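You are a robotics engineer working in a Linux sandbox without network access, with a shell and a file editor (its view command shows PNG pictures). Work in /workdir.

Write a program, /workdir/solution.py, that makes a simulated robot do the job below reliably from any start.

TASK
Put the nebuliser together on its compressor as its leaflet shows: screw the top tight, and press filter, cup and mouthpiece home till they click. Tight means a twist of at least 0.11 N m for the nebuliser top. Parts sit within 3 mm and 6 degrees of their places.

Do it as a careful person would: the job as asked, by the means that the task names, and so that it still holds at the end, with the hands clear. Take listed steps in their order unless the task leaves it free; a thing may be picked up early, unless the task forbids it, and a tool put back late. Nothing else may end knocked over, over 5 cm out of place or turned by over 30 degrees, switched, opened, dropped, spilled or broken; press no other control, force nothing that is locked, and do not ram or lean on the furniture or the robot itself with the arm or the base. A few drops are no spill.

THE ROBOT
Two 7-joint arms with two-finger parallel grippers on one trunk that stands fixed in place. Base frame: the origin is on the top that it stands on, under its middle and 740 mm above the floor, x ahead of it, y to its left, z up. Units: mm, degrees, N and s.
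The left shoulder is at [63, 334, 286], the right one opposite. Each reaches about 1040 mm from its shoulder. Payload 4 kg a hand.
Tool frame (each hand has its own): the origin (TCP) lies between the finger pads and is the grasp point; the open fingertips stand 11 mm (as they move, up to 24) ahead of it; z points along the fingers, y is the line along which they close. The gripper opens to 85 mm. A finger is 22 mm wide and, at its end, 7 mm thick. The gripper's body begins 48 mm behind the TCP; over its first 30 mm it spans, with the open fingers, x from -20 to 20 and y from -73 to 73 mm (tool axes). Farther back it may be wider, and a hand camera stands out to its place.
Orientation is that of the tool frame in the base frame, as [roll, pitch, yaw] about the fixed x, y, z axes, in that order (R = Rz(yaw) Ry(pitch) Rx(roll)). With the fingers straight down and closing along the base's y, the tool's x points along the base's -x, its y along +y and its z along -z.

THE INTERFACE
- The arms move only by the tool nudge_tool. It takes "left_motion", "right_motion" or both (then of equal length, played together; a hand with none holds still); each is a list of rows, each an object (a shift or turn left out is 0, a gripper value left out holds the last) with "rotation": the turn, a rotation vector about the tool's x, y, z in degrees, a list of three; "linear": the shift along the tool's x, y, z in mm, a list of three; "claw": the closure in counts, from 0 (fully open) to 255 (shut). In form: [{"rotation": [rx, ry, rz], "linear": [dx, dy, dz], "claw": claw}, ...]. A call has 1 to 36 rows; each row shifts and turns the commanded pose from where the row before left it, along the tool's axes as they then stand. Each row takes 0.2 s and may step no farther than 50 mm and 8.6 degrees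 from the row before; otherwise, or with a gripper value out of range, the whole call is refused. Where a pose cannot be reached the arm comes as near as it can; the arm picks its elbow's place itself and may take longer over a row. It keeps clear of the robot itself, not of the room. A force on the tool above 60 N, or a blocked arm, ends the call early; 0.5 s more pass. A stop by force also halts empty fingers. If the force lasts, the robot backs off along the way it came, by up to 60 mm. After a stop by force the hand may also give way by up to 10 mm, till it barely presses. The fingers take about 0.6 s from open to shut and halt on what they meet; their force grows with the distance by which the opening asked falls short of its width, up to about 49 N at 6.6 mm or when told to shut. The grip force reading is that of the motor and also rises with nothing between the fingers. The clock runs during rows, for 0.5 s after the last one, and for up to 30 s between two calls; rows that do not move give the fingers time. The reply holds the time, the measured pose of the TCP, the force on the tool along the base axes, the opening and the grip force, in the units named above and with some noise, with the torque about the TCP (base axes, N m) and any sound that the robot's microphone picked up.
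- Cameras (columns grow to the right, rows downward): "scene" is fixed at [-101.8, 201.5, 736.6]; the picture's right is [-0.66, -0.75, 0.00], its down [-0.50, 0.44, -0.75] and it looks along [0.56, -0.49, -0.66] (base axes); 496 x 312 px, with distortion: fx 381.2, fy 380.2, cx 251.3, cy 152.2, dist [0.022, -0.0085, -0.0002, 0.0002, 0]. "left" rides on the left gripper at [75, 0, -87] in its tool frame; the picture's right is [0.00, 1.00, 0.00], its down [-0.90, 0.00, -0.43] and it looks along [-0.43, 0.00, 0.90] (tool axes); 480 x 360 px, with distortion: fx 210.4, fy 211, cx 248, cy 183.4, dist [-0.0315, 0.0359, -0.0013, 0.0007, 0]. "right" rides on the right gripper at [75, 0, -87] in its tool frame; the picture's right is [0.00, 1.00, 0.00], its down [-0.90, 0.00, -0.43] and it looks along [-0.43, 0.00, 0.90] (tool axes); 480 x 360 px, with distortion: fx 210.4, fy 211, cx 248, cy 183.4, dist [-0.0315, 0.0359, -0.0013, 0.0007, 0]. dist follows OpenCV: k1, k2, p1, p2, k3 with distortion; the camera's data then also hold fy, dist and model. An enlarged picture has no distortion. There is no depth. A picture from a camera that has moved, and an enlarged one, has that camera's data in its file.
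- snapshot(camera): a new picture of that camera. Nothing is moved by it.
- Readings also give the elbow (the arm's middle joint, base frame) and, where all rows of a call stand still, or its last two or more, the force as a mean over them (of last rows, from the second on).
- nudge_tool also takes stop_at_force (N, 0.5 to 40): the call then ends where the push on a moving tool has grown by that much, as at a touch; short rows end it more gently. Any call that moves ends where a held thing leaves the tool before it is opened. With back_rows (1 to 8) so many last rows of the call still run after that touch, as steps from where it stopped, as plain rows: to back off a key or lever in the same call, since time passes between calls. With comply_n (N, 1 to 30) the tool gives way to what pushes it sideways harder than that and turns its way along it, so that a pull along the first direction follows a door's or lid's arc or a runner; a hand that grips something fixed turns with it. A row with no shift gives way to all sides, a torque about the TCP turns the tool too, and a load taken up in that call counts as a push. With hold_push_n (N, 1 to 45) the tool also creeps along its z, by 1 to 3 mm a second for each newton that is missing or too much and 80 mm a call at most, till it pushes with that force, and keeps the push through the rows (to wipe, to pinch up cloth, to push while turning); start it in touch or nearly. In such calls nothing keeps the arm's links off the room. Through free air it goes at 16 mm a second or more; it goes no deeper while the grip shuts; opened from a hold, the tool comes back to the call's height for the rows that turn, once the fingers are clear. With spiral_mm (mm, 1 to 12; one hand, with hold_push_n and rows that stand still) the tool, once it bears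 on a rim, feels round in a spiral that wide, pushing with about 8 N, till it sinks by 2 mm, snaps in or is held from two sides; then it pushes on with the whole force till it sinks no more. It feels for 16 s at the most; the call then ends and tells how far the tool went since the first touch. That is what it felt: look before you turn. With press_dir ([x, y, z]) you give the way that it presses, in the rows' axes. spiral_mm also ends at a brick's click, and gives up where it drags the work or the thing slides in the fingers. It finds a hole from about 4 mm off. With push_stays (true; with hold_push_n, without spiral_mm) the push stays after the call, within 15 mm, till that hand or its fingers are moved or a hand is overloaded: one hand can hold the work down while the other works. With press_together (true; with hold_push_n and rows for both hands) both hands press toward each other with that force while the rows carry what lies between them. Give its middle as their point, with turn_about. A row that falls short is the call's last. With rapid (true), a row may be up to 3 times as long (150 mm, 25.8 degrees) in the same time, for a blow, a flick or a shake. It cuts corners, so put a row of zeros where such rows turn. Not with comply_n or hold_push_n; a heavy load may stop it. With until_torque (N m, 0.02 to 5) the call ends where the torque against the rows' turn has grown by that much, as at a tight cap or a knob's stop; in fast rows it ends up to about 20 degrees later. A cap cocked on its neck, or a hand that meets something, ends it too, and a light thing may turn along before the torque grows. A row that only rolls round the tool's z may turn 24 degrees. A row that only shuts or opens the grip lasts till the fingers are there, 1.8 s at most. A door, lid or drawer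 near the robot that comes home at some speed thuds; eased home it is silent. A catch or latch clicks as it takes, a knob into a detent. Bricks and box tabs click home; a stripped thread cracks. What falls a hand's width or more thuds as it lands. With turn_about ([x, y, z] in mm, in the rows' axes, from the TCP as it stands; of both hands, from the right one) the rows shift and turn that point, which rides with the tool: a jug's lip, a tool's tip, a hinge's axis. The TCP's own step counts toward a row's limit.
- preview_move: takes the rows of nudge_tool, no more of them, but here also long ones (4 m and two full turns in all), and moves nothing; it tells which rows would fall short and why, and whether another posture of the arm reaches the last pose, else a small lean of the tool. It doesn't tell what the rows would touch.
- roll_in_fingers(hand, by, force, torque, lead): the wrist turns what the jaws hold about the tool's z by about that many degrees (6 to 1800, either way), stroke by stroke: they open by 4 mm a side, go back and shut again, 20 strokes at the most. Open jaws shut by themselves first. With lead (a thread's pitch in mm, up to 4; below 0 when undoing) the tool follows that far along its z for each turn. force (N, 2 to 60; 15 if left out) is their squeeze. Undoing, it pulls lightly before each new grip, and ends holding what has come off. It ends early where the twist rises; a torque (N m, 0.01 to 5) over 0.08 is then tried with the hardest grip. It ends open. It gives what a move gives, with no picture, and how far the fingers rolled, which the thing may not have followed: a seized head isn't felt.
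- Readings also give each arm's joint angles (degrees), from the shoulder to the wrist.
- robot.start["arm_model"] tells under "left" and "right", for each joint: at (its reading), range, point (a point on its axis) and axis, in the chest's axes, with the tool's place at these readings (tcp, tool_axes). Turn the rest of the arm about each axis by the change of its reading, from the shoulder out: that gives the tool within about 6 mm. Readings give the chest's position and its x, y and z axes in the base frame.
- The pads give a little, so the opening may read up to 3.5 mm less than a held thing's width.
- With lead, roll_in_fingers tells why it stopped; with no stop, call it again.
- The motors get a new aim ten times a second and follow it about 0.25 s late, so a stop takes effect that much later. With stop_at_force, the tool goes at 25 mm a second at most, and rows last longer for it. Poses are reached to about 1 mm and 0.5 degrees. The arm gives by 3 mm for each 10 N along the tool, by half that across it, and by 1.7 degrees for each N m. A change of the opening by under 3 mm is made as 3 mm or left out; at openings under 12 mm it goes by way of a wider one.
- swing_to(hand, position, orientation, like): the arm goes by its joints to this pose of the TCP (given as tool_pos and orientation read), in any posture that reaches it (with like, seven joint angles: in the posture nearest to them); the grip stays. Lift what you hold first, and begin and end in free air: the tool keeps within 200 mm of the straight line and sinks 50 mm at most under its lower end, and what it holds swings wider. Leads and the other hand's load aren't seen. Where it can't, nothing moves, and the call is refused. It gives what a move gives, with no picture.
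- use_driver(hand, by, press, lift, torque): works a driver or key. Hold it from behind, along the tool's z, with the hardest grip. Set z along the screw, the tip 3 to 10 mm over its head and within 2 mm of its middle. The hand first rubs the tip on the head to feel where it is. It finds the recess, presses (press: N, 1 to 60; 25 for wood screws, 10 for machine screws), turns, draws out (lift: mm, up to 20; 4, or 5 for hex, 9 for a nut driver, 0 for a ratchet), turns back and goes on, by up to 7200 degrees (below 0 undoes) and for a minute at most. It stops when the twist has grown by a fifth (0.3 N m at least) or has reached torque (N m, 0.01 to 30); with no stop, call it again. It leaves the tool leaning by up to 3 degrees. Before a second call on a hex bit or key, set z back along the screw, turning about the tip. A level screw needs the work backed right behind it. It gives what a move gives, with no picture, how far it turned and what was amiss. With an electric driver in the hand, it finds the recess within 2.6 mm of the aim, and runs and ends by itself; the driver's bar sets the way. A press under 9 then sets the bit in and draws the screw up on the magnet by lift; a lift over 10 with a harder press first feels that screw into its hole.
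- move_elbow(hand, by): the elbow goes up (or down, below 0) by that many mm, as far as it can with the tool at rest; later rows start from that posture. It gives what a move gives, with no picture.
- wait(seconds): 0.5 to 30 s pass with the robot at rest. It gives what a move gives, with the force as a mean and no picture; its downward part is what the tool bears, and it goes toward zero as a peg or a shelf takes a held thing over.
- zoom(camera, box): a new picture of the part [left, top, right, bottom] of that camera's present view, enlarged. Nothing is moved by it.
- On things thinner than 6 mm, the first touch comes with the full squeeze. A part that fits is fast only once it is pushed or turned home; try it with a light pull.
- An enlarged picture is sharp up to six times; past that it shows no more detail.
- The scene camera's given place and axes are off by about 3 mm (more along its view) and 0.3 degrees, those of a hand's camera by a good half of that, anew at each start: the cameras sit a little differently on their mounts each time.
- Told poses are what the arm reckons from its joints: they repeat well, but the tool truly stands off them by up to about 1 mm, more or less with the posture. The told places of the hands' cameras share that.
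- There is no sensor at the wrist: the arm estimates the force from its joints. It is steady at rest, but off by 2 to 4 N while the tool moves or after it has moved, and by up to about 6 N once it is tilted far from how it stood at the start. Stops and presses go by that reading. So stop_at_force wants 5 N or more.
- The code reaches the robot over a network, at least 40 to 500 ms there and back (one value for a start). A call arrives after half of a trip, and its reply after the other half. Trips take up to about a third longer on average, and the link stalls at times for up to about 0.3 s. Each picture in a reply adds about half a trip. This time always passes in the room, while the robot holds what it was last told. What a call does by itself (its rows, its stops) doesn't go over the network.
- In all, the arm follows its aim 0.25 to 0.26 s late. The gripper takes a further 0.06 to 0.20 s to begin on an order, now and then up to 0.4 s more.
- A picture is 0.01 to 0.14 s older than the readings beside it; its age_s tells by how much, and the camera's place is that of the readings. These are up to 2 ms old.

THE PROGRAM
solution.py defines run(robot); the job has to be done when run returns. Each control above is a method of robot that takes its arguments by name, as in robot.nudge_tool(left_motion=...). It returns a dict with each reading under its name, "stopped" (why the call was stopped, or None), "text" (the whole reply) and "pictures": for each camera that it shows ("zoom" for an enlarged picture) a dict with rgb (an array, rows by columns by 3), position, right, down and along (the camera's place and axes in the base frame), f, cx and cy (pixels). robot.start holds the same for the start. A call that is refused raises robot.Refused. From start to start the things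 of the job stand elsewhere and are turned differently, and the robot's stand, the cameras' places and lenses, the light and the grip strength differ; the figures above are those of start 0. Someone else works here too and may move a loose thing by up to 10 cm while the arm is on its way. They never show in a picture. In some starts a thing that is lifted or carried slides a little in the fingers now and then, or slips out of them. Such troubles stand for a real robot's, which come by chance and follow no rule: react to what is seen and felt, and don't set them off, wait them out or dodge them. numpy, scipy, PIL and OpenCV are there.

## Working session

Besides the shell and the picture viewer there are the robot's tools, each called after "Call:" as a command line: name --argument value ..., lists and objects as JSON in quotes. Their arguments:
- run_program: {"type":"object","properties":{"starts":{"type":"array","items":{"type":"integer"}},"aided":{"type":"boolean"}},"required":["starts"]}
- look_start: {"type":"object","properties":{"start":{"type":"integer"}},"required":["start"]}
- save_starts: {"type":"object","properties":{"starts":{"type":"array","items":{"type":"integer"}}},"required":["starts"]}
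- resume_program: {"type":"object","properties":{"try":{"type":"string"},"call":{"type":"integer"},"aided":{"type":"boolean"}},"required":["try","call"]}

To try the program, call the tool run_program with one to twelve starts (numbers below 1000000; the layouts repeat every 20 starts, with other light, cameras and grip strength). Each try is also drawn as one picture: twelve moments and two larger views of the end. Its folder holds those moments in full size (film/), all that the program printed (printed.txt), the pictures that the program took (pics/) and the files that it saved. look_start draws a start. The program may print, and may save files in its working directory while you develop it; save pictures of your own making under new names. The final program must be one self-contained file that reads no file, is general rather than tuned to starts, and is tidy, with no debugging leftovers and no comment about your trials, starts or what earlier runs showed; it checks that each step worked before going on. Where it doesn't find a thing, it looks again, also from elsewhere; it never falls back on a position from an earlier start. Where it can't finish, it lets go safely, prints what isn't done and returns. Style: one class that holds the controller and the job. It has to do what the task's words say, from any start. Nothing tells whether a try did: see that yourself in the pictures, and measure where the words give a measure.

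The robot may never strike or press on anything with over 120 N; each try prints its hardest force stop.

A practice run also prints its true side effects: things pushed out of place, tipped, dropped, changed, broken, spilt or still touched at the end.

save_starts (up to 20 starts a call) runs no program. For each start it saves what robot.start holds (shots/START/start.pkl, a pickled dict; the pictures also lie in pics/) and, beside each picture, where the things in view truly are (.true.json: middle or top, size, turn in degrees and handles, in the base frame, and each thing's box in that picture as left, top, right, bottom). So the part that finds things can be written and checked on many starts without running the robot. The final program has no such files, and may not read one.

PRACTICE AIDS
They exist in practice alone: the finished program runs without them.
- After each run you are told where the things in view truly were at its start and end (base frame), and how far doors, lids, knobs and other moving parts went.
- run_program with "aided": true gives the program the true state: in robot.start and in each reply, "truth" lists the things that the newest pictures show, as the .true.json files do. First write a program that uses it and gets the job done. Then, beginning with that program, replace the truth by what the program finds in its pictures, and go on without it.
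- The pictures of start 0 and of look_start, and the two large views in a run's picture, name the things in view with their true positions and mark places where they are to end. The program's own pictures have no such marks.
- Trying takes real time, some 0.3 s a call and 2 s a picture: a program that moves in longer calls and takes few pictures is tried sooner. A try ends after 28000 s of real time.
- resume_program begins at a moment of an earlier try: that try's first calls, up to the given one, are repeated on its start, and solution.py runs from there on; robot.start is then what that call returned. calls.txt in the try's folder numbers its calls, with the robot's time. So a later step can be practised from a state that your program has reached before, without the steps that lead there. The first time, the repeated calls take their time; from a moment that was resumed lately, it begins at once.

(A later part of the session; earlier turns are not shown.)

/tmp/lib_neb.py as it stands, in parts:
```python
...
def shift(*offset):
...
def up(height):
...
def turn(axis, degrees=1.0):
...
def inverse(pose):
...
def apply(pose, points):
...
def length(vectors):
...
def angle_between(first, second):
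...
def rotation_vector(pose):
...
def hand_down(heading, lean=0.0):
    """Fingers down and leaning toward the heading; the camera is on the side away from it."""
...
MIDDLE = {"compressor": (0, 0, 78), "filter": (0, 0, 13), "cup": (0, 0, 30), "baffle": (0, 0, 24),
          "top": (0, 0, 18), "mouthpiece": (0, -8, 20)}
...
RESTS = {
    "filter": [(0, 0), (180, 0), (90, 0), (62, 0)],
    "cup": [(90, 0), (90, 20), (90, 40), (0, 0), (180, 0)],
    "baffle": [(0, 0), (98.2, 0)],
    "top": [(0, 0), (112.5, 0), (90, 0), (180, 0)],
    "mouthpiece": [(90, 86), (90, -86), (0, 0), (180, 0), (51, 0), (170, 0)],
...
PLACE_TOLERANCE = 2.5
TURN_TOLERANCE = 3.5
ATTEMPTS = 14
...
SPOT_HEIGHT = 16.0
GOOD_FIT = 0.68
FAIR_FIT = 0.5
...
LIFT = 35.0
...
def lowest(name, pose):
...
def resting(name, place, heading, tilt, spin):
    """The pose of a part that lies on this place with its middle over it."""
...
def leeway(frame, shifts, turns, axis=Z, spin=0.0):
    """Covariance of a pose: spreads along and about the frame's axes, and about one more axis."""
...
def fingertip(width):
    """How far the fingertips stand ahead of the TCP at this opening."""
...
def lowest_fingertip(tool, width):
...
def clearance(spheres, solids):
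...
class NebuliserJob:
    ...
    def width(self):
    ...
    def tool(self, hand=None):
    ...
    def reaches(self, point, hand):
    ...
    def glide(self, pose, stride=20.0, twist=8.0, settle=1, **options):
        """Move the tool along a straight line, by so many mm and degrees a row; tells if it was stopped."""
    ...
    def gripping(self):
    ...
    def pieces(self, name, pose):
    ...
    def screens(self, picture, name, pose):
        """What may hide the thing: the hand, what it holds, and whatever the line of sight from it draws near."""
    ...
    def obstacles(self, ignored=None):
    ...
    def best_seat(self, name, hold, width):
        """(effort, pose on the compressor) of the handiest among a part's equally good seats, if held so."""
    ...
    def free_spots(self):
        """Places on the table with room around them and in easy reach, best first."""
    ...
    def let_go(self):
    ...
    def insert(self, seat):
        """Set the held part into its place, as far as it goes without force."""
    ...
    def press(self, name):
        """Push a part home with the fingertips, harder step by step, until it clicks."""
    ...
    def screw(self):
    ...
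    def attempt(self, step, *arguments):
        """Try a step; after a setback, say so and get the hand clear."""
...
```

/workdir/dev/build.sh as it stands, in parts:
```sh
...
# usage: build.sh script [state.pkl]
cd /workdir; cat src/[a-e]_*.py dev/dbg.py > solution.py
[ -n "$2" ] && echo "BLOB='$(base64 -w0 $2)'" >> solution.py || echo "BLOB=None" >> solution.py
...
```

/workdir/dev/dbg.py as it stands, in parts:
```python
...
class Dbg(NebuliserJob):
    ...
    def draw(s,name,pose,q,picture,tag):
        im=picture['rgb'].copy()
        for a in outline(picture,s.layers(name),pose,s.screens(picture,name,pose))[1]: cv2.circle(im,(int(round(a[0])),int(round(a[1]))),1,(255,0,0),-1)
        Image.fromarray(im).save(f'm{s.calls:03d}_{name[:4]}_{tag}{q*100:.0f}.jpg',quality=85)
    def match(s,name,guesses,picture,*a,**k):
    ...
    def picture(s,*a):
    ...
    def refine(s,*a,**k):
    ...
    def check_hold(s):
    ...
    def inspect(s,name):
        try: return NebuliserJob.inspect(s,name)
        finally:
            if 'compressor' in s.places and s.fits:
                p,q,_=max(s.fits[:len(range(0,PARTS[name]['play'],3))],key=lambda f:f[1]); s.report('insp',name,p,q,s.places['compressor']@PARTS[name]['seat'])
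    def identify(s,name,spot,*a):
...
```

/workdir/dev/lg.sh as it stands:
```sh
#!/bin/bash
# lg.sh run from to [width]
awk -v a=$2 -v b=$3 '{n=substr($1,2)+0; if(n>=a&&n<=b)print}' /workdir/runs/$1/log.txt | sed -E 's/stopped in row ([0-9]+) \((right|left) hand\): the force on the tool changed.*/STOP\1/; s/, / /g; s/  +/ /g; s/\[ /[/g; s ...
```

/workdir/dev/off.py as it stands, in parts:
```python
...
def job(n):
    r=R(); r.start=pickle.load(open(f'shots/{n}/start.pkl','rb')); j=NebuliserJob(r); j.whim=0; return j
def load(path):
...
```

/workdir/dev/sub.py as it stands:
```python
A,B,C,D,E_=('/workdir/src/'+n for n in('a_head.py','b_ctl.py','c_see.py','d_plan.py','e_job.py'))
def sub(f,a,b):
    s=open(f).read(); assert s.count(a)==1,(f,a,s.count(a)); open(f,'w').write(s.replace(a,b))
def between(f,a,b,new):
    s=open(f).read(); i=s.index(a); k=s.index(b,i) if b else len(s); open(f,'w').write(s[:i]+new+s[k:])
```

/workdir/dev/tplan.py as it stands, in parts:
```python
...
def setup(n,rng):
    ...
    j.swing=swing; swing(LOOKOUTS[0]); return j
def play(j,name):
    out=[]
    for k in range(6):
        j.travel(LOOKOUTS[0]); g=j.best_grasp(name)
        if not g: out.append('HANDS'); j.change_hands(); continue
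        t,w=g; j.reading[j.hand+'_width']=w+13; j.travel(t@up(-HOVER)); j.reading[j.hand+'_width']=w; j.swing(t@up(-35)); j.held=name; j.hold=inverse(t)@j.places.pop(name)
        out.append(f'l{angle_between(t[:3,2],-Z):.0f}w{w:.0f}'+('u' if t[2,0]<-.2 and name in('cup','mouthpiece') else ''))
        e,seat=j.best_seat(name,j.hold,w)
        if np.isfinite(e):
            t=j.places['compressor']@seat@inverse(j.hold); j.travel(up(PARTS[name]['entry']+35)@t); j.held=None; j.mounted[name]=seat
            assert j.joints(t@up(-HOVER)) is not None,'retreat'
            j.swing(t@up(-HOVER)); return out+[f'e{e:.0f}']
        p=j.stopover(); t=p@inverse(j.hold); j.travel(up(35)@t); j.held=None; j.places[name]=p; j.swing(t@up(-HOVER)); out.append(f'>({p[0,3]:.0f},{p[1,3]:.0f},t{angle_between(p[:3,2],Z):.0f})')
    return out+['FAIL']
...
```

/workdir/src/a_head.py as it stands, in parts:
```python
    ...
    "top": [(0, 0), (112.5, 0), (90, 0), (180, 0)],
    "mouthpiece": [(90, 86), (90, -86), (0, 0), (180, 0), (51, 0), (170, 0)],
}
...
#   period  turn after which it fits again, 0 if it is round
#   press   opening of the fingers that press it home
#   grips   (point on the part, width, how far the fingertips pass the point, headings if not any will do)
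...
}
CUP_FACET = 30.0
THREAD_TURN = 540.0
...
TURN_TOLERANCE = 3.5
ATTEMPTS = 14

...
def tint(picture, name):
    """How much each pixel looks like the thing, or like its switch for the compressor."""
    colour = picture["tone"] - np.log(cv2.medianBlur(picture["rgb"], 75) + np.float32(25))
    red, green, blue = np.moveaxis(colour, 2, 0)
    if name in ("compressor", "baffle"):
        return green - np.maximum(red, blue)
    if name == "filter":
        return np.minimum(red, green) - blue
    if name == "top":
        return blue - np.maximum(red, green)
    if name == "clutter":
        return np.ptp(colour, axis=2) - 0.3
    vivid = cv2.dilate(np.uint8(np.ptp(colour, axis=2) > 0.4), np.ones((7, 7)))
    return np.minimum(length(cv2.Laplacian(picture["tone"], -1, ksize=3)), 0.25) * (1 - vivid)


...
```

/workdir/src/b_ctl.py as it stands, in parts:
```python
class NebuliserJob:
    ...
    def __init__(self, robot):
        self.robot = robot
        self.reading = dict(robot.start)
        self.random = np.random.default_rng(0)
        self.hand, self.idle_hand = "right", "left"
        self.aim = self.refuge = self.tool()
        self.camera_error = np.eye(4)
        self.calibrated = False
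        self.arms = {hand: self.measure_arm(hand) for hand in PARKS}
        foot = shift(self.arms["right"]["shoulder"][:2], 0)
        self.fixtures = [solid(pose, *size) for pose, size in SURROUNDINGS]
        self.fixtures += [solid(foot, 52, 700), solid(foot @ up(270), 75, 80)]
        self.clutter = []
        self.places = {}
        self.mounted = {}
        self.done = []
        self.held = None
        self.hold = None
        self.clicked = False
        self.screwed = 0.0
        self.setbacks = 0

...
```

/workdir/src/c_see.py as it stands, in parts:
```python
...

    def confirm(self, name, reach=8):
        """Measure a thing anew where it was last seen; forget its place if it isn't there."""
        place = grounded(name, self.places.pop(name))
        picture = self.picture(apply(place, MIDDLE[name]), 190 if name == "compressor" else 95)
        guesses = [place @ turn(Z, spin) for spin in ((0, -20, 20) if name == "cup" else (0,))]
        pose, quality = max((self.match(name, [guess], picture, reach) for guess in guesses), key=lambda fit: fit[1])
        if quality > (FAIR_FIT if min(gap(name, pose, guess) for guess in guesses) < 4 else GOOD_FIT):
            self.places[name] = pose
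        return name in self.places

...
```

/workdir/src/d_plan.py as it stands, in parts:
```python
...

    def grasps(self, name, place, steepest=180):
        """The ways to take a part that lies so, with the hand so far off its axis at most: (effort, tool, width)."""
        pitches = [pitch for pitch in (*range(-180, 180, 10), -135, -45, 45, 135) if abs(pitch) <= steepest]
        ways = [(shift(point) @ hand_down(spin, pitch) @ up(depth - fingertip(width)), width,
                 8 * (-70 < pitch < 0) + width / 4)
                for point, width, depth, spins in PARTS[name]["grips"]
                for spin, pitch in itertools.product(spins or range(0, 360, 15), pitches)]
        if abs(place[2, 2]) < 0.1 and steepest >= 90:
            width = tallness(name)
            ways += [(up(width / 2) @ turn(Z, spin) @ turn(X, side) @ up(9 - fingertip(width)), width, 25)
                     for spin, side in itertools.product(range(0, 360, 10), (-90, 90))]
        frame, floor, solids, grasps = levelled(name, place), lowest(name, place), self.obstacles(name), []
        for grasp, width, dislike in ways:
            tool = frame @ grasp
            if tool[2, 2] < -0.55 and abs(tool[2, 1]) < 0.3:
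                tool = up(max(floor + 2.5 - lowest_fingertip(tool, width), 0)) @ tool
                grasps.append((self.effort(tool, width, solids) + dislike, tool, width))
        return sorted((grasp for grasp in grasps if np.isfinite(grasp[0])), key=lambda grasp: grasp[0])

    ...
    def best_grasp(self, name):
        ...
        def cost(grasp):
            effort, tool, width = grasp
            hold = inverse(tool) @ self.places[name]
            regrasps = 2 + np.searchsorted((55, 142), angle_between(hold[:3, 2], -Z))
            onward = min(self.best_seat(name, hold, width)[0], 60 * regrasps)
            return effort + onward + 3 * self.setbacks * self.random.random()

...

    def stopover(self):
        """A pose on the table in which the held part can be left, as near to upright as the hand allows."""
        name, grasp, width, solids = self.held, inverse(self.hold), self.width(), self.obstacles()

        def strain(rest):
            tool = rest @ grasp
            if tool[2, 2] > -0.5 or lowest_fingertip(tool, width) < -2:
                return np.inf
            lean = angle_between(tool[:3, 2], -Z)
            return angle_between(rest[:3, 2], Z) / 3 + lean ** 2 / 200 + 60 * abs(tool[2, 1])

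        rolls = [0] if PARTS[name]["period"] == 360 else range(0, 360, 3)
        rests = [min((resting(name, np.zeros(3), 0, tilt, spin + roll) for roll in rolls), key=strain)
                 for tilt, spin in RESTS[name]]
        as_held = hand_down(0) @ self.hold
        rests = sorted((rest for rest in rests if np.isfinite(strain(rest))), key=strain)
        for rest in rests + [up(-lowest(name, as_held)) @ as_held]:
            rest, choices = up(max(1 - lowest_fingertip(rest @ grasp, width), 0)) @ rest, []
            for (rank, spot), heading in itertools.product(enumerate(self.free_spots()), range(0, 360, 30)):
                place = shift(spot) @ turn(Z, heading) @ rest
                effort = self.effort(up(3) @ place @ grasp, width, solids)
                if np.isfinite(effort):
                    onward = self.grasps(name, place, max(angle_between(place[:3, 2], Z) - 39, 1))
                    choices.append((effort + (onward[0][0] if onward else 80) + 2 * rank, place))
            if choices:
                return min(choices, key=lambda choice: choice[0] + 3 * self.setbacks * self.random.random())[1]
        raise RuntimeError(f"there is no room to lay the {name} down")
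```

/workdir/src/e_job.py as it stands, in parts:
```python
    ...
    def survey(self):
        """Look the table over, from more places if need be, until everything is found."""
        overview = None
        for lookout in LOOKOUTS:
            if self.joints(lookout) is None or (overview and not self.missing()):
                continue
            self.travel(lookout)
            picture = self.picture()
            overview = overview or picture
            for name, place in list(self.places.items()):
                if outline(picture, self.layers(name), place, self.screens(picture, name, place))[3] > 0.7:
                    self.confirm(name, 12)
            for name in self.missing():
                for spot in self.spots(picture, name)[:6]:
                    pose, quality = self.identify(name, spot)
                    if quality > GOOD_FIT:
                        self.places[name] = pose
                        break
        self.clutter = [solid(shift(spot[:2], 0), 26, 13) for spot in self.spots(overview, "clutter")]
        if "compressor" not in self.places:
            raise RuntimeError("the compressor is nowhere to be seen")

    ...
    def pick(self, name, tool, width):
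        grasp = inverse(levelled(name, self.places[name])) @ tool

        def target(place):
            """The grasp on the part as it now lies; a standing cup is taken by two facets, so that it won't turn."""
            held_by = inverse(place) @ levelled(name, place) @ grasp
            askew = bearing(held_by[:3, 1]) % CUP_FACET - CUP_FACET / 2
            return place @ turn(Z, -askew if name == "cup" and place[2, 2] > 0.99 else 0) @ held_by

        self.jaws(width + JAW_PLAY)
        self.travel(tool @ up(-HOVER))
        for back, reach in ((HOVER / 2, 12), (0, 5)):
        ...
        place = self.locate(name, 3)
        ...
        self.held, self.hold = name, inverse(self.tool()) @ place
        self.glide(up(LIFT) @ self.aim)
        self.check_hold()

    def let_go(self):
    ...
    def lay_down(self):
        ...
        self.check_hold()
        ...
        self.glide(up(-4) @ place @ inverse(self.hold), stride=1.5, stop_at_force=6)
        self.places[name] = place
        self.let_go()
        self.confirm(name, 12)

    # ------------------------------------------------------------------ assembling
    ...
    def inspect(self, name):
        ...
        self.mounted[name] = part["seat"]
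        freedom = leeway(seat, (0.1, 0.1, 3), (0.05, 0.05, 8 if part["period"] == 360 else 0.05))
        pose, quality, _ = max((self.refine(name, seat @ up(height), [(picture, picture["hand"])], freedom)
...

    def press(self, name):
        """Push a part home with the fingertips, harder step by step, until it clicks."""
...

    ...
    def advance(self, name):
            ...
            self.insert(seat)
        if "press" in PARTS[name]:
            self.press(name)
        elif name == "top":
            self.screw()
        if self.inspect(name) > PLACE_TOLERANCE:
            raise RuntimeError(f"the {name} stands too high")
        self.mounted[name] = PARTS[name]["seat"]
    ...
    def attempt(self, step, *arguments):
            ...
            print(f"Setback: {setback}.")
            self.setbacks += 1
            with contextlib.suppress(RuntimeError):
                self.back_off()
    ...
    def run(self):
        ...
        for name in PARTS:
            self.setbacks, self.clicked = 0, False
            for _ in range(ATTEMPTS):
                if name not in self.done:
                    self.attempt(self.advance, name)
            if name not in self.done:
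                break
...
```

```bash
cd /workdir && cat /tmp/a.txt | cut -c1-330; dev/lg.sh 025_start2 548 600 150 | grep -vE "conf comp|>> "; python3 dev/mont.py view/a.png 4 0 0.75 $(ls runs/025_start2/m5[5-9]*mout* | tail -8)
```

```text
0 f:l12w27>(400,-240,t0)l0w27e7 c:l10w38e4 b:l50w12>(380,-300,t0)l0w12e10 t:l40w45>(351,-324,t90)l40w45>(351,-324,t90)l40w45>(351,-324,t90)l40w45>(351,-324,t90)l40w45>(351,-324,t90)l40w45>(351,-324,t90)FAIL m:l11w56>(307,-223,t90)l40w56u>(373,-244,t0)l0w29e4 14s
1 f:l34w27e11 c:l42w38>(160,-40,t0)l0w38e3 b:l20w12e20 t:l20w45e8 m:l11w56>(177,-101,t90)l40w56u>(180,-72,t0)l0w29e8 4s
2 f:l34w27e11 c:l10w38>(154,-35,t90)l40w38u>(400,-20,t0)l0w38e3 b:l2w12>(139,-92,t98)l48w12>(200,-40,t0)l0w12e10 t:l42w45>(171,-96,t90)l40w45>(191,-76,t90)l40w45>(184,-49,t90)l40w45>(184,-49,t90)l40w45>(184,-49,t90)l40w45>(184,-49,t90)FAIL m:l30w29u>(342,-344,t170)l30w29u>(342,-344,t170)l30w29u>(342,-344,t170)l30w29u>(342,-344,t
3 f:l40w27>(420,-100,t0)l0w27e7 c:l40w38u>(360,-40,t0)l0w38e3 b:l22w12>(196,-40,t98)l48w12>(360,-40,t0)l0w12e10 t:l40w45>(286,-52,t112)l3w45>(289,-76,t90)l40w45>(244,-69,t90)l40w45>(264,-69,t90)l40w45>(264,-69,t90)l40w45>(264,-69,t90)FAIL m:l40w56u>(376,-47,t180)l40w56u>(376,-47,t180)l40w56u>(376,-47,t180)l40w56u>(376,-47,t180)l
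4 f:l0w27e7 c:l40w38u>(340,-300,t0)l0w38e3 b:l0w12e10 t:l18w45>(409,-284,t90)l40w45>(371,-284,t90)l40w45>(391,-284,t90)l40w45>(391,-284,t90)l40w45>(391,-284,t90)l40w45>(391,-284,t90)FAIL m:l51w29ue4 14s
5 f:l17w27>(386,-50,t62)l32w27e12 c:l40w38u>(365,-14,t90)l40w38>(180,-80,t0)l0w38e3 b:l37w12>(192,-59,t98)l12w12>(401,-52,t98)l48w12>(180,-80,t0)l0w12e10 t:l40w45>(354,-68,t112)l8w45>(264,-51,t90)l40w45>(284,-69,t90)l40w45>(311,-76,t90)l40w45>(331,-76,t90)l40w45>(331,-76,t90)FAIL m:l51w29ue16 16s
6 f:l0w27e7 c:l10w38e4 b:l50w12>(340,-320,t0)l0w12e10 t:l40w45>(340,-303,t112)l8w45>(340,-338,t90)l42w45>(331,-304,t90)l40w45>(331,-304,t90)l40w45>(331,-304,t90)l40w45>(331,-304,t90)FAIL m:l16w36u>(307,-257,t90)l4w56>(312,-220,t90)l40w56u>(327,-236,t0)l0w29e4 10s
7 f:l42w27>(360,-320,t0)l0w27e7 c:l20w38u>(360,-40,t180)l40w38u>(345,-14,t90)l10w38>(375,-66,t90)l40w38>(360,-40,t0)l0w38e3 b:l0w12e10 t:l50w45>(351,-304,t90)l40w45>(351,-304,t90)l40w45>(351,-304,t90)l40w45>(351,-304,t90)l40w45>(351,-304,t90)l40w45>(351,-304,t90)FAIL m:l21w29e11 16s
8 f:l0w27>(240,-80,t180)l40w27>(240,-87,t90)l0w27>(314,-230,t62)l34w27e12 c:l40w38u>(260,-110,t90)l42w38u>(260,-140,t0)l0w38e3 b:l0w12e10 t:l40w45>(388,-294,t112)l8w45>(389,-316,t90)l40w45>(344,-289,t90)l40w45>(371,-264,t90)l40w45>(391,-284,t90)l40w45>(391,-284,t90)FAIL m:l40w29u>(182,-76,t170)l30w29u>(238,-96,t170)l30w29u>(222,
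9 f:l40w27>(220,-60,t0)l0w27e7 c:l40w38u>(180,-20,t0)l0w38e3 b:l2w12>(360,-276,t98)l48w12>(360,-320,t0)l0w12e10 t:l40w45>(348,-314,t112)l8w45>(349,-336,t90)l45w45>(340,-282,t90)l40w45>(331,-304,t90)l40w45>(351,-304,t90)l40w45>(351,-304,t90)FAIL m:l40w56u>(184,-27,t0)l0w29e4 14s
10 f:l40w27>(420,-340,t0)l0w27e7 c:l10w38>(360,-310,t90)l40w38u>(420,-340,t0)l0w38e3 b:l12w12>(360,-316,t98)l48w12>(360,-340,t0)l0w12e10 t:l40w45>(340,-323,t112)l13w45>(340,-322,t90)l40w45>(324,-331,t90)l40w45>(344,-331,t90)l40w45>(344,-331,t90)l40w45>(344,-331,t90)FAIL m:l20w29ue8 17s
11 f:l0w27e7 c:l42w38>(180,-80,t0)l0w38e3 b:l0w12e10 t:l10w45e6 m:l30w29u>(216,-107,t0)l10w29e7 8s
12 f:l20w27e9 c:l30w38ue8 b:l26w12>(360,-316,t98)l48w12>(360,-340,t0)l0w12e10 t:HANDSl3w45>(256,-249,t90)l40w45>(360,-358,t90)l40w45>(360,-358,t90)l40w45>(360,-358,t90)l40w45>(360,-358,t90)FAIL m:l0w29>(296,-298,t170)l30w29>(276,-278,t170)l30w29u>(296,-298,t170)l30w29>(276,-278,t170)l30w29u>(296,-298,t170)l30w29>(276,-278,t170)F
13 f:l40w27>(389,-13,t90)l42w27>(400,-40,t0)l0w27e7 c:l30w38u>(426,-55,t90)l40w38u>(400,-20,t0)l0w38e3 b:HANDSHANDSHANDSHANDSHANDSHANDSFAIL t:l40w45>(171,-96,t90)l40w45>(171,-96,t90)l40w45>(171,-96,t90)l40w45>(171,-96,t90)l40w45>(171,-96,t90)l40w45>(171,-96,t90)FAIL m:l1w29>(412,-40,t0)l0w29e2 14s
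14 f:l40w27>(440,-353,t90)l42w27>(340,-340,t0)l0w27e7 c:l20w38u>(340,-310,t90)l40w38u>(340,-340,t0)l0w38e3 b:l30w12>(160,-40,t0)l0w12e10 t:l0w45>(371,-264,t90)l40w45>(391,-284,t90)l40w45>(391,-284,t90)l40w45>(391,-284,t90)l40w45>(391,-284,t90)l40w45>(391,-284,t90)FAIL m:l4w56>(223,-121,t90)l40w56u>(247,-96,t0)l0w29e6 19s
15 f:l40w27>(326,-71,t90)l40w27>(320,-60,t0)l10w27e7 c:l10w38e4 b:HANDSHANDSHANDSHANDSHANDSHANDSFAIL t:l0w45e6 m:l40w56u>(213,-84,t0)l0w56e7 7s
[548] nudge [399.5 -200.4 320.0] [-179.8 0.0 0.2] F [-2.4 -0.4 0.7] Tz 0.1 w 41.2 0.1 
[549] swing [345.1 -337.3 102.8] [-180.0 9.9 30.7] F [-2.1 0.6 -0.1] Tz 0.27 w 41.2 0.1 
[550] FIT conf mout q0.85 [-0.2 0.2 0.1] [-0. 0. -0.1] err [-1.1 -0.5 0.1] tilt 0/0 yaw -0.5
[551] nudge stop [339.0 -340.3 69.1] [-180.0 9.9 30.7] F [0.1 0.8 0.0] Tz 0.19 w 41.2 0.1 
[552] FIT conf mout q0.81 [-0. -0.2 -0. ] [-0. -0. 0.] err [-1.1 -0.7 0. ] tilt 0/0 yaw -0.5
[553] nudge stop [334.4 -343.5 33.8] [-180.0 9.9 30.7] F [-1.1 0.1 -0.3] Tz 0.16 w 41.2 0.0 
[554] FIT conf mout q0.86 [-0.1 0.1 -0.1] [-0. -0. 0.1] err [-1.2 -0.6 -0. ] tilt 0/0 yaw -0.4
[555] nudge [334.6 -343.5 34.0] [-180.0 9.9 30.7] F [-1.1 0.1 -0.1] Tz 0.16 w 28.8 42.5 
[556] FIT conf mout q0.85 [0.1 -0.1 0. ] [-0. -0. 0.1] err [-1.2 -0.7 -0. ] tilt 0/0 yaw -0.3
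[557] nudge [334.3 -343.2 69.6] [-180.0 9.9 30.7] F [-1.7 -0.9 -0.6] Tz 0.09 w 28.8 36.3 
[558] FIT hold mout q0.94 [1.8 0.7 -1.4] [4.2 -0. 0. ] err [-0.8 0.2 0.7] tilt 4/6 yaw -0.3
[559] swing [334.9 -343.4 170.4] [-180.0 9.9 30.7] F [-1.4 -0.3 -1.0] Tz 0.18 w 28.8 42.7 
[560] swing [390.7 -180.1 240.1] [-179.8 5.7 47.9] F [-1.5 -0.9 -1.0] Tz 0.16 w 28.8 42.3 
[562] FIT hold mout q0.89 [-0.2 -0.6 -0.2] [0.4 -0. -0. ] err [-0.2 -0.4 1. ] tilt 0/2 yaw -0.1
[563] nudge stop [390.7 -180.5 209.1] [179.9 5.1 47.8] F [1.4 1.2 0.5] Tz 0.09 w 28.8 42.3 
[565] FIT hold mout q0.92 [0.7 0.9 0.8] [-1. -0. 0.2] err [0.7 0.2 1. ] tilt 1/1 yaw 0.0
[566] nudge stop [390.9 -181.2 208.3] [-180.0 6.3 47.8] F [0.9 1.6 -0.2] Tz 0.05 w 28.8 42.2 
[568] FIT hold mout q0.94 [-0.7 0.1 0.1] [-0.2 -0.1 -0.1] err [0. 0.4 1. ] tilt 0/2 yaw -0.1
[569] nudge stop [391.7 -180.5 197.1] [-180.0 6.2 47.8] F [-0.9 0.6 1.5] Tz 0.27 w 28.3 40.6 ['STOP9
[571] FIT hold mout q0.51 [-0.4 -0.7 0. ] [-0. -0. 0.6] err [1.4 -2.6 0.8] tilt 0/3 yaw -9.5
[572] nudge [390.4 -180.7 197.7] [179.9 6.7 47.8] F [-1.8 0.0 1.2] Tz 0.28 w 40.3 0.1 
[573] nudge [395.9 -174.8 266.9] [179.9 6.7 47.8] F [-1.2 -0.4 -0.1] Tz 0.15 w 40.3 0.1 
[574] swing [391.5 -180.8 282.3] [179.9 -0.2 24.4] F [1.5 -0.4 -1.7] Tz 0.14 w 40.3 0.0 
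[576] FIT insp mout q0.56 [-0. 0.1 10.9] [0. 0. -1.8] err [1.7 -2. 0. ] tilt 0/3 yaw -11.8
[577] nudge [391.6 -180.7 282.1] [179.9 -0.1 24.4] F [1.5 -0.5 -1.7] Tz 0.14 w 0.0 29.8 
[578] nudge stop [391.4 -180.2 228.8] [179.9 -0.1 24.4] F [-1.9 0.9 0.4] Tz 0.07 w 0.0 30.0 
[580] nudge [391.7 -180.2 225.6] [179.8 -0.1 24.4] F [-1.0 0.7 0.8] Tz 0.12 w 0.0 29.6 
[581] nudge [391.8 -180.0 223.7] [179.8 -0.1 24.4] F [-0.7 1.2 2.7] Tz 0.07 w 0.0 29.5 
[582] nudge [391.9 -180.2 222.9] [179.8 -0.1 24.4] F [-1.5 0.1 8.1] Tz 0.04 w 0.0 33.1 
[583] nudge [391.5 -180.6 219.1] [179.8 -0.1 24.4] F [-1.6 -0.5 7.8] Tz 0.08 w 0.0 32.5 
[584] nudge [391.2 -180.7 217.6] [179.8 -0.1 24.4] F [-2.2 -0.8 10.1] Tz 0.08 w 0.0 33.1 
[585] nudge [391.0 -181.0 216.6] [179.8 -0.1 24.4] F [-2.9 -0.9 14.8] Tz 0.07 w 0.0 32.9 
[586] nudge [390.9 -181.2 215.8] [179.8 -0.1 24.4] F [-3.9 -1.3 19.7] Tz 0.09 w 0.0 32.9 
[587] nudge [391.4 -181.3 214.9] [179.9 -0.3 24.5] F [-4.4 -0.4 25.0] Tz 0.16 w 0.0 33.2 
[588] nudge [390.8 -181.3 210.7] [179.8 -0.4 24.4] F [-2.8 -0.9 21.5] Tz 0.2 w 0.0 32.8 ['heard: snap']
[589] nudge [390.7 -180.3 215.4] [179.8 -0.2 24.4] F [-1.0 1.4 1.0] Tz -0.2 w 0.0 29.3 
[590] nudge [391.2 -180.4 282.4] [179.9 -0.2 24.4] F [-0.8 1.3 -0.6] Tz 0.18 w 0.0 29.5 
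[591] swing [391.1 -180.4 282.0] [179.9 -0.1 24.4] F [-0.8 1.3 -0.5] Tz 0.17 w 0.0 29.6 
[593] FIT insp mout q0.56 [-0. 0. 0.3] [-0. 0. 0.5] err [1.5 -2.3 1.4] tilt 0/0 yaw -9.5
[594] swing [400.4 -200.0 320.3] [-179.8 -0.2 0.0] F [-1.1 -0.5 -1.4] Tz 0.02 w 0.0 29.4 
```

View /workdir/view/a.png

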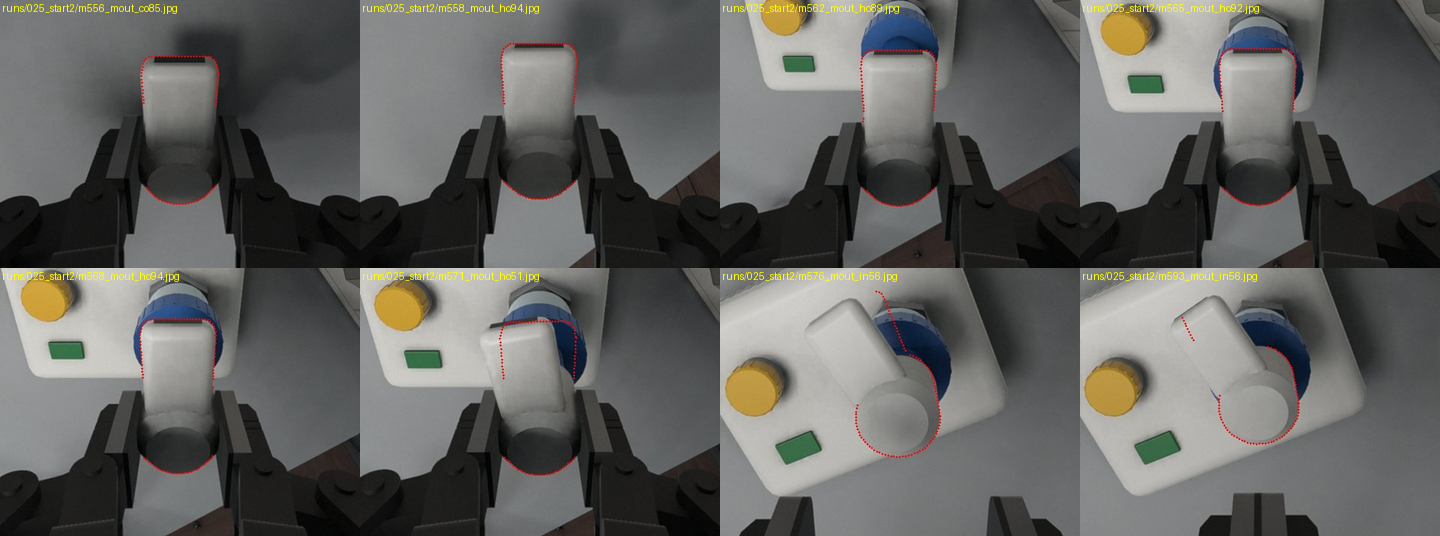

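```bash
cd /workdir && dev/lg.sh 025_start1 325 440 150 | grep -E "\->|!!|hold mout|ID|MOVED" | head -24; ls runs/025_start1/state4[0-2]*; grep -h MOVED runs/025_start*/log.txt | cut -c1-120; grep -B3 -h "!!" runs/025_start[12]/log.txt | sed -E 's/, / /g; s/  +/ /g' | cut -c1-200 | grep -vE ">>|->"
```

```text
[334] FIT hold mout q0.96 [0.2 -0.4 0. ] [0. -0. -0.2] err [0. -0.3 0.6] tilt 90/90
[334] -> [180. -72. 0.] tilt 0 cpu 0.4
[336] !! the mouthpiece has slipped out of the hand
[341] ID mouthpiece q0.40 [329.9 69.4 13.9] tilt 90
[342] ID mouthpiece q0.42 [264.6 70.7 13.9] tilt 90
[343] ID mouthpiece q0.30 [376.9 -533.7 13.9] tilt 90
[344] ID mouthpiece q0.44 [340.8 -527. 13.9] tilt 90
[345] ID mouthpiece q0.39 [299.6 -532.4 13.9] tilt 90
[346] ID mouthpiece q0.26 [384.4 -266.6 13.9] tilt 90
[349] ID mouthpiece q0.81 [130.1 -16.1 16. ] tilt 180
[349] -> lean 40 w 29 cpu 0.1 [42. 47. -0. 122. -50. 47. -14.]
[360] FIT hold mout q0.70 [0.4 -1. 0. ] [0.5 -0. 3. ] err [0.7 -0.3 0. ] tilt 180/180
[360] -> [182. -76. 38.] tilt 170 cpu 0.6
[362] FIT hold mout q0.52 [-0. -0. 0.1] [0. -0. -0.1] err [1. -0.9 0.2] tilt 170/170
[371] ID mouthpiece q0.34 [319.6 83.5 13.9] tilt 90
[372] ID mouthpiece q0.38 [264.8 70.7 13.9] tilt 90
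[373] ID mouthpiece q0.29 [384.4 -533.5 13.9] tilt 90
[374] ID mouthpiece q0.41 [299.7 -532.2 13.9] tilt 90
[375] ID mouthpiece q0.25 [424.8 -244.4 20. ] tilt 0
[376] ID mouthpiece q0.41 [341. -527.3 13.9] tilt 90
[379] ID mouthpiece q0.84 [183.9 -67.7 16. ] tilt 180
[379] -> lean 40 w 29 cpu 0.1 [58. 54. -0. 95. -6. 71. -5.]
[390] FIT hold mout q0.64 [-0. -0. 0.1] [0. 0. -0.1] err [2.1 -1.5 0.5] tilt 180/180
[390] -> [182. -76. 38.] tilt 170 cpu 0.6
runs/025_start1/state420.pkl
runs/025_start1/state427.pkl
[103 137s] MOVED cup ([172.0, -76.0, 19.0], 100) [106.0, -88.0, 19.0] 90
[335 470s] swing [193.2 -79.3 64.4] [-134.8 2.6 89.9] F [0.5 0.0 0.8] Tz 0.14 w 56.3 38.6 
[336 472s] swing [193.6 -81.2 64.8] [-141.2 -8.3 104.5] F [0.7 1.0 0.5] Tz 0.15 w 46.4 0.2 ['stopped (right hand): the held thing left the tool; the commanded pose is now the measured one']
[336 472s] !! the mouthpiece has slipped out of the hand
--
[102 137s] swing [203.9 -21.6 82.9] [-179.9 40.0 60.2] F [0.3 2.2 1.4] Tz 0.19 w 49.6 0.0 
[103 137s] MOVED cup ([172.0 -76.0 19.0] 100) [106.0 -88.0 19.0] 90
[103 137s] FIT LOST cup q0.17 [-11.5 -23.2 0. ] [ 0.3 -3. 4.8] err [ 54.8 -12.3 -0. ] tilt 90/90
[103 137s] !! the cup is no longer where it was
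--
[236 312s] swing [293.0 -13.2 170.6] [-180.0 -0.2 60.1] F [-1.1 -0.2 -2.4] Tz 0.07 w 13.2 34.6 
[237 313s] swing [317.3 -37.7 182.7] [179.9 -0.3 53.0] F [-2.1 -0.8 -0.5] Tz 0.23 w 3.6 0.2 ['heard: thud' 'stopped (right hand): the held thing left the tool; the commanded pose is now the measured o
[237 313s] !! the baffle has slipped out of the hand
--
[514 658s] swing [362.1 -369.6 119.8] [174.9 39.7 42.5] F [1.6 1.7 1.1] Tz 0.04 w 56.5 36.1 
[515 663s] swing [306.4 -361.0 80.2] [-137.8 -1.1 82.6] F [-2.9 -0.9 -0.4] Tz -0.3 w 56.5 36.0 
[516 667s] swing [332.1 -352.1 67.8] [-171.7 -45.4 112.5] F [-1.9 0.4 -3.6] Tz -0.49 w 46.8 0.2 ['stopped (right hand): the held thing left the tool; the commanded pose is now the measured one']
[516 667s] !! the mouthpiece has slipped out of the hand
```

```bash
cd /workdir && python3 - <<'E'
import sys; sys.path.insert(0,'dev')
from sub import *
sub(A,'(51, 0), (170, 0)]','(51, 0), (90, 180)]')
between(A,"#   press   opening","CUP_FACET",'''#   rock    tilt from which it safely falls back onto its foot
#   press   opening of the fingers that press it home
#   grips   (point on the part, width, how far the fingertips pass the point, headings if not any will do)
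PARTS = {
    "filter": {"seat": shift(44, -16, 78.5), "entry": 9, "play": 5, "sunk": 1, "period": 0, "rock": 15, "press": 0,
               "grips": [((0, 0, 14.5), 27, 7, None)]},
    "cup": {"seat": shift(-36, -8, 78) @ turn(Z, 30), "entry": 14, "play": 8, "sunk": 1, "period": 60, "rock": 10,
            "press": 28, "grips": [((0, 0, 39), 38, 9, None)]},
    "baffle": {"seat": shift(-36, -8, 98), "entry": 38, "play": 5, "sunk": 2, "period": 0, "rock": 15,
               "grips": [((0, 0, 48), 12, 7, None)]},
    "top": {"seat": shift(-36, -8, 124.5), "entry": 12, "play": 8, "sunk": 0, "period": 0, "rock": 28,
            "grips": [((0, 0, 9), 45, 7, None), ((0, 0, 35), 22, 8, None)]},
    "mouthpiece": {"seat": shift(-36, -8, 151.5), "entry": 18, "play": 14, "sunk": 0, "period": 360, "rock": 15,
                   "press": 0, "grips": [((0, 1, 20), 28, 9, (75, 105, 255, 285)), ((0, -13.7, 25), 56, 7, (0, 180))]},
}
''')
between(D,'            regrasps = 2 +','            return effort + onward','''            beyond = angle_between(hold[:3, 2], -Z) - np.array([51, 131])
            detour = 120 + np.where(beyond > PARTS[name]["rock"], 60, np.maximum(beyond, 0)).sum()
            onward = min(self.best_seat(name, hold, width)[0], detour)
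''')
between(D,'    def stopover',None,'''    def releases(self):
        """The attitudes in which the held part can be let go on the table, as (tilt of its rest, pose), best first."""
        name, grasp, rock = self.held, inverse(self.hold), PARTS[self.held]["rock"]
        ranked = [(np.inf, 180, hand_down(0) @ self.hold)]
        for (tilt, spin), tip in itertools.product(RESTS[name], (0, -rock, rock)):
            rolls = [0] if PARTS[name]["period"] == 360 else range(0, 360, 3)
            tools = [resting(name, np.zeros(3), 0, tilt, spin + roll) @ grasp @ turn(Y, tip) for roll in rolls]
            strains = [angle_between(tool[:3, 2], -Z) ** 2 / 200 + 60 * abs(tool[2, 1]) for tool in tools]
            if min(strains) < 30:
                ranked.append((min(strains) + tilt / 2 + 0.8 * abs(tip), tilt, tools[np.argmin(strains)] @ self.hold))
        for _, tilt, pose in sorted(ranked, key=lambda entry: entry[0]):
            floor, tips = lowest(name, pose), lowest_fingertip(pose @ grasp, self.width()) - 1
            if tips > floor - 3 or tilt == 180:
                yield tilt, shift(-apply(pose, MIDDLE[name])[:2], -min(floor, tips)) @ pose

    def stopover(self):
        """A pose on the table in which the held part can be left, as near to upright as the hand allows."""
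        solids, spots = self.obstacles(), self.free_spots()
        for tilt, release in self.releases():
            choices = []
            for (rank, spot), heading in itertools.product(enumerate(spots), range(0, 360, 30)):
                place = shift(spot) @ turn(Z, heading) @ release
                effort = self.effort(up(3) @ place @ inverse(self.hold), self.width(), solids)
                if np.isfinite(effort):
                    onward = self.grasps(self.held, place, max(tilt - 39, 1))
                    choices.append((effort + (onward[0][0] if onward else 80) + 2 * rank + self.whim(), place))
            if choices:
                return min(choices, key=lambda choice: choice[0])[1]
        raise RuntimeError(f"there is no room to lay the {self.held} down")

''')
sub(D,'return effort + onward + 3 * self.setbacks * self.random.random()','return effort + onward + self.whim()')
sub(D,'    def grasps(self','''    def whim(self):
        """A random cost that grows with the tries on a part, so that a fruitless choice isn't repeated for ever."""
        return 4 * max(self.tries - 3, 0) * self.random.random()

    def grasps(self''')
sub(D,'8 * (-70 < pitch < 0) + width / 4)','8 * (-70 < pitch < 0) + 8 * rank)')
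sub(D,'for point, width, depth, spins in PARTS[name]["grips"]','for rank, (point, width, depth, spins) in enumerate(PARTS[name]["grips"])')
sub(D,'up(9 - fingertip(width)), width, 25)','up(9 - fingertip(width)), width, 20)')
sub(B,'self.setbacks = 0','self.tries = 0')
sub(E_,'''            self.setbacks += 1
''','')
sub(E_,'''            self.setbacks, self.clicked = 0, False
            for _ in range(ATTEMPTS):
                if name not in self.done:
                    self.attempt(self.advance, name)
''','''            self.tries, self.clicked, self.screwed = 0, False, 0.0
            while name not in self.done and self.tries < MOST_TRIES:
                self.attempt(self.advance, name)
                self.tries += 1
''')
sub(A,'ATTEMPTS = 14','MOST_TRIES = 16')
sub(E_,'''                for spot in self.spots(picture, name)[:6]:
                    pose, quality = self.identify(name, spot)
                    if quality > GOOD_FIT:
                        self.places[name] = pose
                        break
''','''                self.search(name, self.spots(picture, name)[:6])
''')
sub(C,'    def confirm(self','''    def search(self, name, spots):
        for spot in spots:
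            pose, quality = self.identify(name, spot)
            if quality > GOOD_FIT:
                self.places[name] = pose
                return

    def confirm(self''')
sub(E_,'''        self.places[name] = place
        self.let_go()
        self.confirm(name, 12)
''','''        self.let_go()
        self.search(name, [np.r_[apply(place, MIDDLE[name])[:2], SPOT_HEIGHT]])
''')
sub(E_,'''        self.glide(up(LIFT) @ self.aim)
        self.check_hold()
''','''        if self.glide(up(LIFT) @ self.aim, stop_at_force=10) and self.gripping():
            self.held = None
            raise RuntimeError(f"the {name} is stuck")
        self.check_hold()
''')
between(E_,'''        freedom = leeway(seat, (0.1, 0.1, 3)''','    def press(','''        spins = range(-36, 37, 6) if part["period"] == 360 else [0]
        freedom = leeway(seat, (0.1, 0.1, 3), (0.05, 0.05, 0.05 + max(spins)))
        pose, quality, _ = max(
            (self.refine(name, seat @ up(height) @ turn(Z, spin), [(picture, picture["hand"])], freedom)
             for height, spin in itertools.product(range(0, part["entry"], 4), spins)), key=lambda fit: fit[1])
        error = inverse(seat) @ pose
        seen = quality > FAIR_FIT and error[2, 3] > -5
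        straight = length(error[:2, 3]) < PLACE_TOLERANCE and length(rotation_vector(error)) < TURN_TOLERANCE
        if seen and straight and error[2, 3] < part["play"]:
            self.mounted[name] = part["seat"] @ up(error[2, 3])
            return error[2, 3]
        if not self.clicked and not self.screwed:
            del self.mounted[name]
            tips = [tip * turn(Z, heading)[:3, 0] for tip in (0, 12, 24) for heading in range(0, 360 if tip else 1, 45)]
            guesses = [seat @ up(part["play"]) @ turn(tip) @ turn(Z, spin)
                       for tip in tips for spin in range(0, part["period"] or 1, 10)]
            askew, quality = self.match(name, guesses, picture, 15, leeway(seat, (3, 3, 3), (3, 3, 8)))
            if seen or quality > GOOD_FIT:
                self.places[name] = pose if seen else askew
        raise RuntimeError(f"the {name} doesn't sit in its place")

''')
sub(E_,'''        if "press" in PARTS[name]:
            self.press(name)
        elif name == "top":
            self.screw()
        if self.inspect(name) > PLACE_TOLERANCE:
''','''        if name == "top":
            self.screw()
        if "press" in PARTS[name]:
            self.press(name)
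        elif self.inspect(name) > PLACE_TOLERANCE:
''')
s=open('dev/dbg.py').read()
s=s.replace("max(s.fits[:len(range(0,PARTS[name]['play'],3))],key","max(s.fits,key").replace("pose,s.screens(picture,name,pose))[1]: cv2","pose,picture['hand'] if tag=='in' else s.screens(picture,name,pose))[1]: cv2")
open('dev/dbg.py','w').write(s)
s=open('dev/off.py').read().replace("; j.whim=0","")
open('dev/off.py','w').write(s)
s=open('dev/tplan.py').read()
s=s.replace("    for k in range(6):\n","    for k in range(7):\n        j.tries=k\n")
s=s.replace("j.places[name]=p; j.swing","j.places[name]=settle(name,p); j.swing").replace("out.append(f'>({p[0,3]:.0f},{p[1,3]:.0f},t{angle_between(p[:3,2],Z):.0f})')","out.append(f'>{angle_between(p[:3,2],Z):.0f},')")
s=s.replace("def play(","""def settle(name,p):
    c=np.r_[apply(p,MIDDLE[name])[:2],0]; ti=angle_between(p[:3,2],Z)
    rs=[r for r in RESTS[name] if not(name=='top' and r[0]==90)]
    return min((resting(name,c,h,t,s) for t,s in rs for h in range(0,360,5)),key=lambda q:length(rotation_vector(inverse(q)@p)) if name=='mouthpiece' else angle_between(q[:3,2],p[:3,2]))
def play(""").replace("out.append('HANDS')","out.append('H')").replace("    out=[]\n","    out=[f'({angle_between(j.places[name][:3,2],Z):.0f})']\n")
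open('dev/tplan.py','w').write(s)
E
(python3 dev/tplan.py 0 0 1 2 3 5 7 9 12 14 > /tmp/a.txt 2>&1 &  sleep 2; python3 dev/tplan.py 1000 0 2 3 5 7 8 12 13 15 > /tmp/b.txt 2>&1; wait); cat /tmp/a.txt /tmp/b.txt | sed 's/(0)//g'
```

```text
0 f:l0w27e7 c:(90)l30w38u>0,l0w38e3 b:l20w12e20 t:l10w45e7 m:(90)l4w56>90,l40w56u>0,l0w28e9 10s
1 f:l0w27e7 c:(90)l20w38u>90,l40w38u>0,l0w38e3 b:l20w12e20 t:l20w45e8 m:(90)l40w56u>0,l0w28e8 9s
2 f:l20w27e9 c:(90)l33w38>0,l0w38e3 b:l0w12e10 t:l20w45e8 m:(90)l4w56>90,l40w56u>0,l0w28e7 9s
3 f:l10w27e7 c:(90)l33w38>0,l0w38e3 b:l0w12e10 t:l10w45e6 m:(90)l30w56>15,l0w28e7 11s
5 f:l10w27e7 c:(90)l0w38>90,l40w38u>0,l0w38e3 b:l30w12>0,l0w12e10 t:l0w45e6 m:(90)l34w36u>90,l40w56u>0,l10w28e10 17s
7 f:l20w27e9 c:(90)l25w38u>90,l40w38u>0,l0w38e3 b:l0w12e10 t:l20w45e8 m:(90)l20w56u>90,l40w56>0,l10w28e7 9s
9 f:l10w27e7 c:(90)l40w38u>0,l0w38e3 b:l0w12e10 t:l30w45e10 m:(90)l11w56>90,l40w56u>0,l10w28e10 7s
12 f:l20w27e9 c:(90)l25w38>90,l40w38u>0,l0w38e3 b:l0w12e10 t:l10w22e5 m:(90)l4w56>90,l40w56u>0,l0w28e7 7s
14 f:l0w27e7 c:(90)l33w38>0,l0w38e3 b:l30w12>0,l0w12e10 t:l0w45e6 m:(90)l40w56u>0,l0w28e7 16s
0 f:(62)l12w27>0,l0w27e7 c:l10w38e4 b:(98)l41w12>0,l0w12e10 t:(90)l40w45>28,l0w45e6 m:(90)l30w56u>0,l0w28e7 15s
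2 f:(62)l34w27e11 c:(90)l10w38>90,l40w38u>0,l0w38e3 b:(98)l41w12>15,l0w12e10 t:(112)l42w45>28,l0w45e6 m:(90)l33w28u>0,l10w28e8 14s
3 f:(90)l40w27>0,l0w27e7 c:(90)l30w38u>0,l0w38e3 b:(98)l41w12>0,l0w12e10 t:(180)l50w45>90,l42w45>28,l0w45e6 m:(180)l50w56u>90,l40w56>0,l0w28e7 20s
5 f:(62)l17w27>15,l0w27e7 c:(180)l50w38u>90,l40w38>0,l0w38e3 b:(98)l37w12>98,l12w12>98,l48w12>0,l0w12e10 t:(180)l50w45>90,l8w45>90,l42w45>28,l0w45e6 m:(51)l51w28ue14 24s
7 f:(90)l30w27>15,l0w27e7 c:(180)l20w38u>100,l20w38u>90,l40w38>0,l0w38e3 b:l0w12e10 t:(90)l50w45>28,l0w45e6 m:(51)l23w28e13 17s
8 f:(180)l0w27>180,l45w27>90,l42w27>0,l0w27e7 c:(180)l50w38u>90,l40w38u>0,l0w38e3 b:l0w12e10 t:(180)l50w45>90,l42w45>28,l0w45e6 m:(180)l50w28u>180,l50w28u>180,l45w28u>180,l50w28u>180,l50w28u>180,l50w28u>180,l50w28u>180,FAIL 36s
12 f:l20w27e9 c:l30w38ue8 b:(98)l26w12>98,l48w12>0,l0w12e10 t:(112)Hl3w45>90,l3w45>90,l3w45>90,l8w45>90,l3w45>90,l8w45>90,FAIL m:(90)l33w28>15,l0w28e4 12s
13 f:(180)l45w27>90,l30w27>15,l0w27e7 c:(90)l30w38u>90,l40w38u>0,l0w38e3 b:(98)HHHHHHHFAIL t:(90)l40w45>28,l10w45e9 m:(51)l12w28>0,l10w28e10 15s
15 f:(180)l45w27>90,l40w27>0,l10w27e7 c:l10w38e4 b:(98)HHHHHHHFAIL t:l0w45e6 m:(90)l40w56u>0,l0w28e9 11s
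```

```bash
cd /workdir && cat > dev/x4.py <<'E'
import sys; sys.path.insert(0,'/workdir/dev'); sys.argv=['',1000]
from tplan import *
for n in (13,15):
    j=setup(n,np.random.default_rng(1000+n)); p=j.places['baffle']; g=apply(p,(0,0,48)); print(n,p[:3,3],g,{k:round(clearance(np.r_[g,0][None],j.solids(k))) for k in j.places},clearance(np.r_[g,0][None],j.fixtures),clearance(np.r_[g,0][None],j.clutter),j.arms['right']['shoulder'],j.reaches(g,'right'),j.reaches(g,'left'))
E
python3 dev/x4.py
```

```text
13 [ 288.3 -221.5   13.6] [ 303.7 -176.5    6.7] {'compressor': 36, 'filter': 196, 'cup': 174, 'baffle': -6, 'top': 101, 'mouthpiece': 138} 191.1512408378232 259.17764361333946 [  60.1 -330.1  285.9] False True
15 [ 314.9 -140.2   13.6] [ 341.1 -179.8    6.7] {'compressor': 20, 'filter': 141, 'cup': 239, 'baffle': -6, 'top': 179, 'mouthpiece': 123} 66.2925405891171 263.74776738121125 [  59.9 -330.1  285.7] True True
```

```bash
cd /workdir && python3 - <<'E'
import sys; sys.path.insert(0,'dev')
from sub import *
sub(A,'(51, 0), (90, 180)]','(51, 0), (90, 165), (90, 195)]')
sub(D,'abs(place[2, 2]) < 0.1 and','abs(place[2, 2]) < 0.2 and')
E
cat > dev/x5.py <<'E'
import sys; sys.path.insert(0,'/workdir/dev'); seed=int(sys.argv[1]); sys.argv=['',0]
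from tplan import *
rng=np.random.default_rng(seed); R=[]
for it in range(150):
    n=rng.integers(20); j=setup(n,rng); names=list(PARTS); k=rng.integers(5); name=names[k]
    for m in names[:k]: j.places.pop(m,None); j.mounted[m]=PARTS[m]['seat']
    j.places.pop(name,None); S=j.obstacles()
    while True:
        p=resting(name,np.r_[rng.uniform(90,500),rng.uniform(-450,100),0],rng.uniform(0,360),*RESTS[name][rng.integers(min(len(RESTS[name]),4))])
        pts=np.vstack(j.pieces(name,p)); c=clearance(np.c_[pts,0*pts[:,0]],S)
        if c>0: break
    j.places[name]=p; a=bool(j.grasps(name,p)); j.hand='left'; b=a or bool(j.grasps(name,p)); R.append((c,a,b))
    if not b: print(name[:3],round(angle_between(p[:3,2],Z)),p[:2,3].round(),round(c),'comp' if clearance(np.c_[pts,0*pts[:,0]],j.solids('compressor'))<c+1 else 'fix' if clearance(np.c_[pts,0*pts[:,0]],j.fixtures)<c+1 else 'oth',end='; ')
R=np.array(R,float); print(); print(R.mean(0).round(2).tolist())
E
(python3 dev/x5.py 1 > /tmp/a.txt 2>&1 &  sleep 2; python3 dev/x5.py 2 > /tmp/b.txt 2>&1; wait); cat /tmp/a.txt /tmp/b.txt
```

```text
fil 62 [140.  80.] 37 fix; fil 62 [ 304. -391.] 1 oth; baf 98 [ 171. -354.] 12 fix; baf 98 [ 218. -237.] 5 comp; fil 62 [384.  -3.] 4 comp; top 112 [475.  19.] 12 comp; cup 90 [296.  52.] 1 oth; fil 0 [292.  90.] 5 oth; 
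[37.17, 0.92, 0.95]
fil 180 [106. -64.] 3 oth; fil 62 [ 131. -332.] 11 fix; mou 90 [272.  22.] 8 comp; baf 98 [ 269. -202.] 2 comp; mou 90 [336.  65.] 4 oth; 
[38.57, 0.96, 0.97]
```

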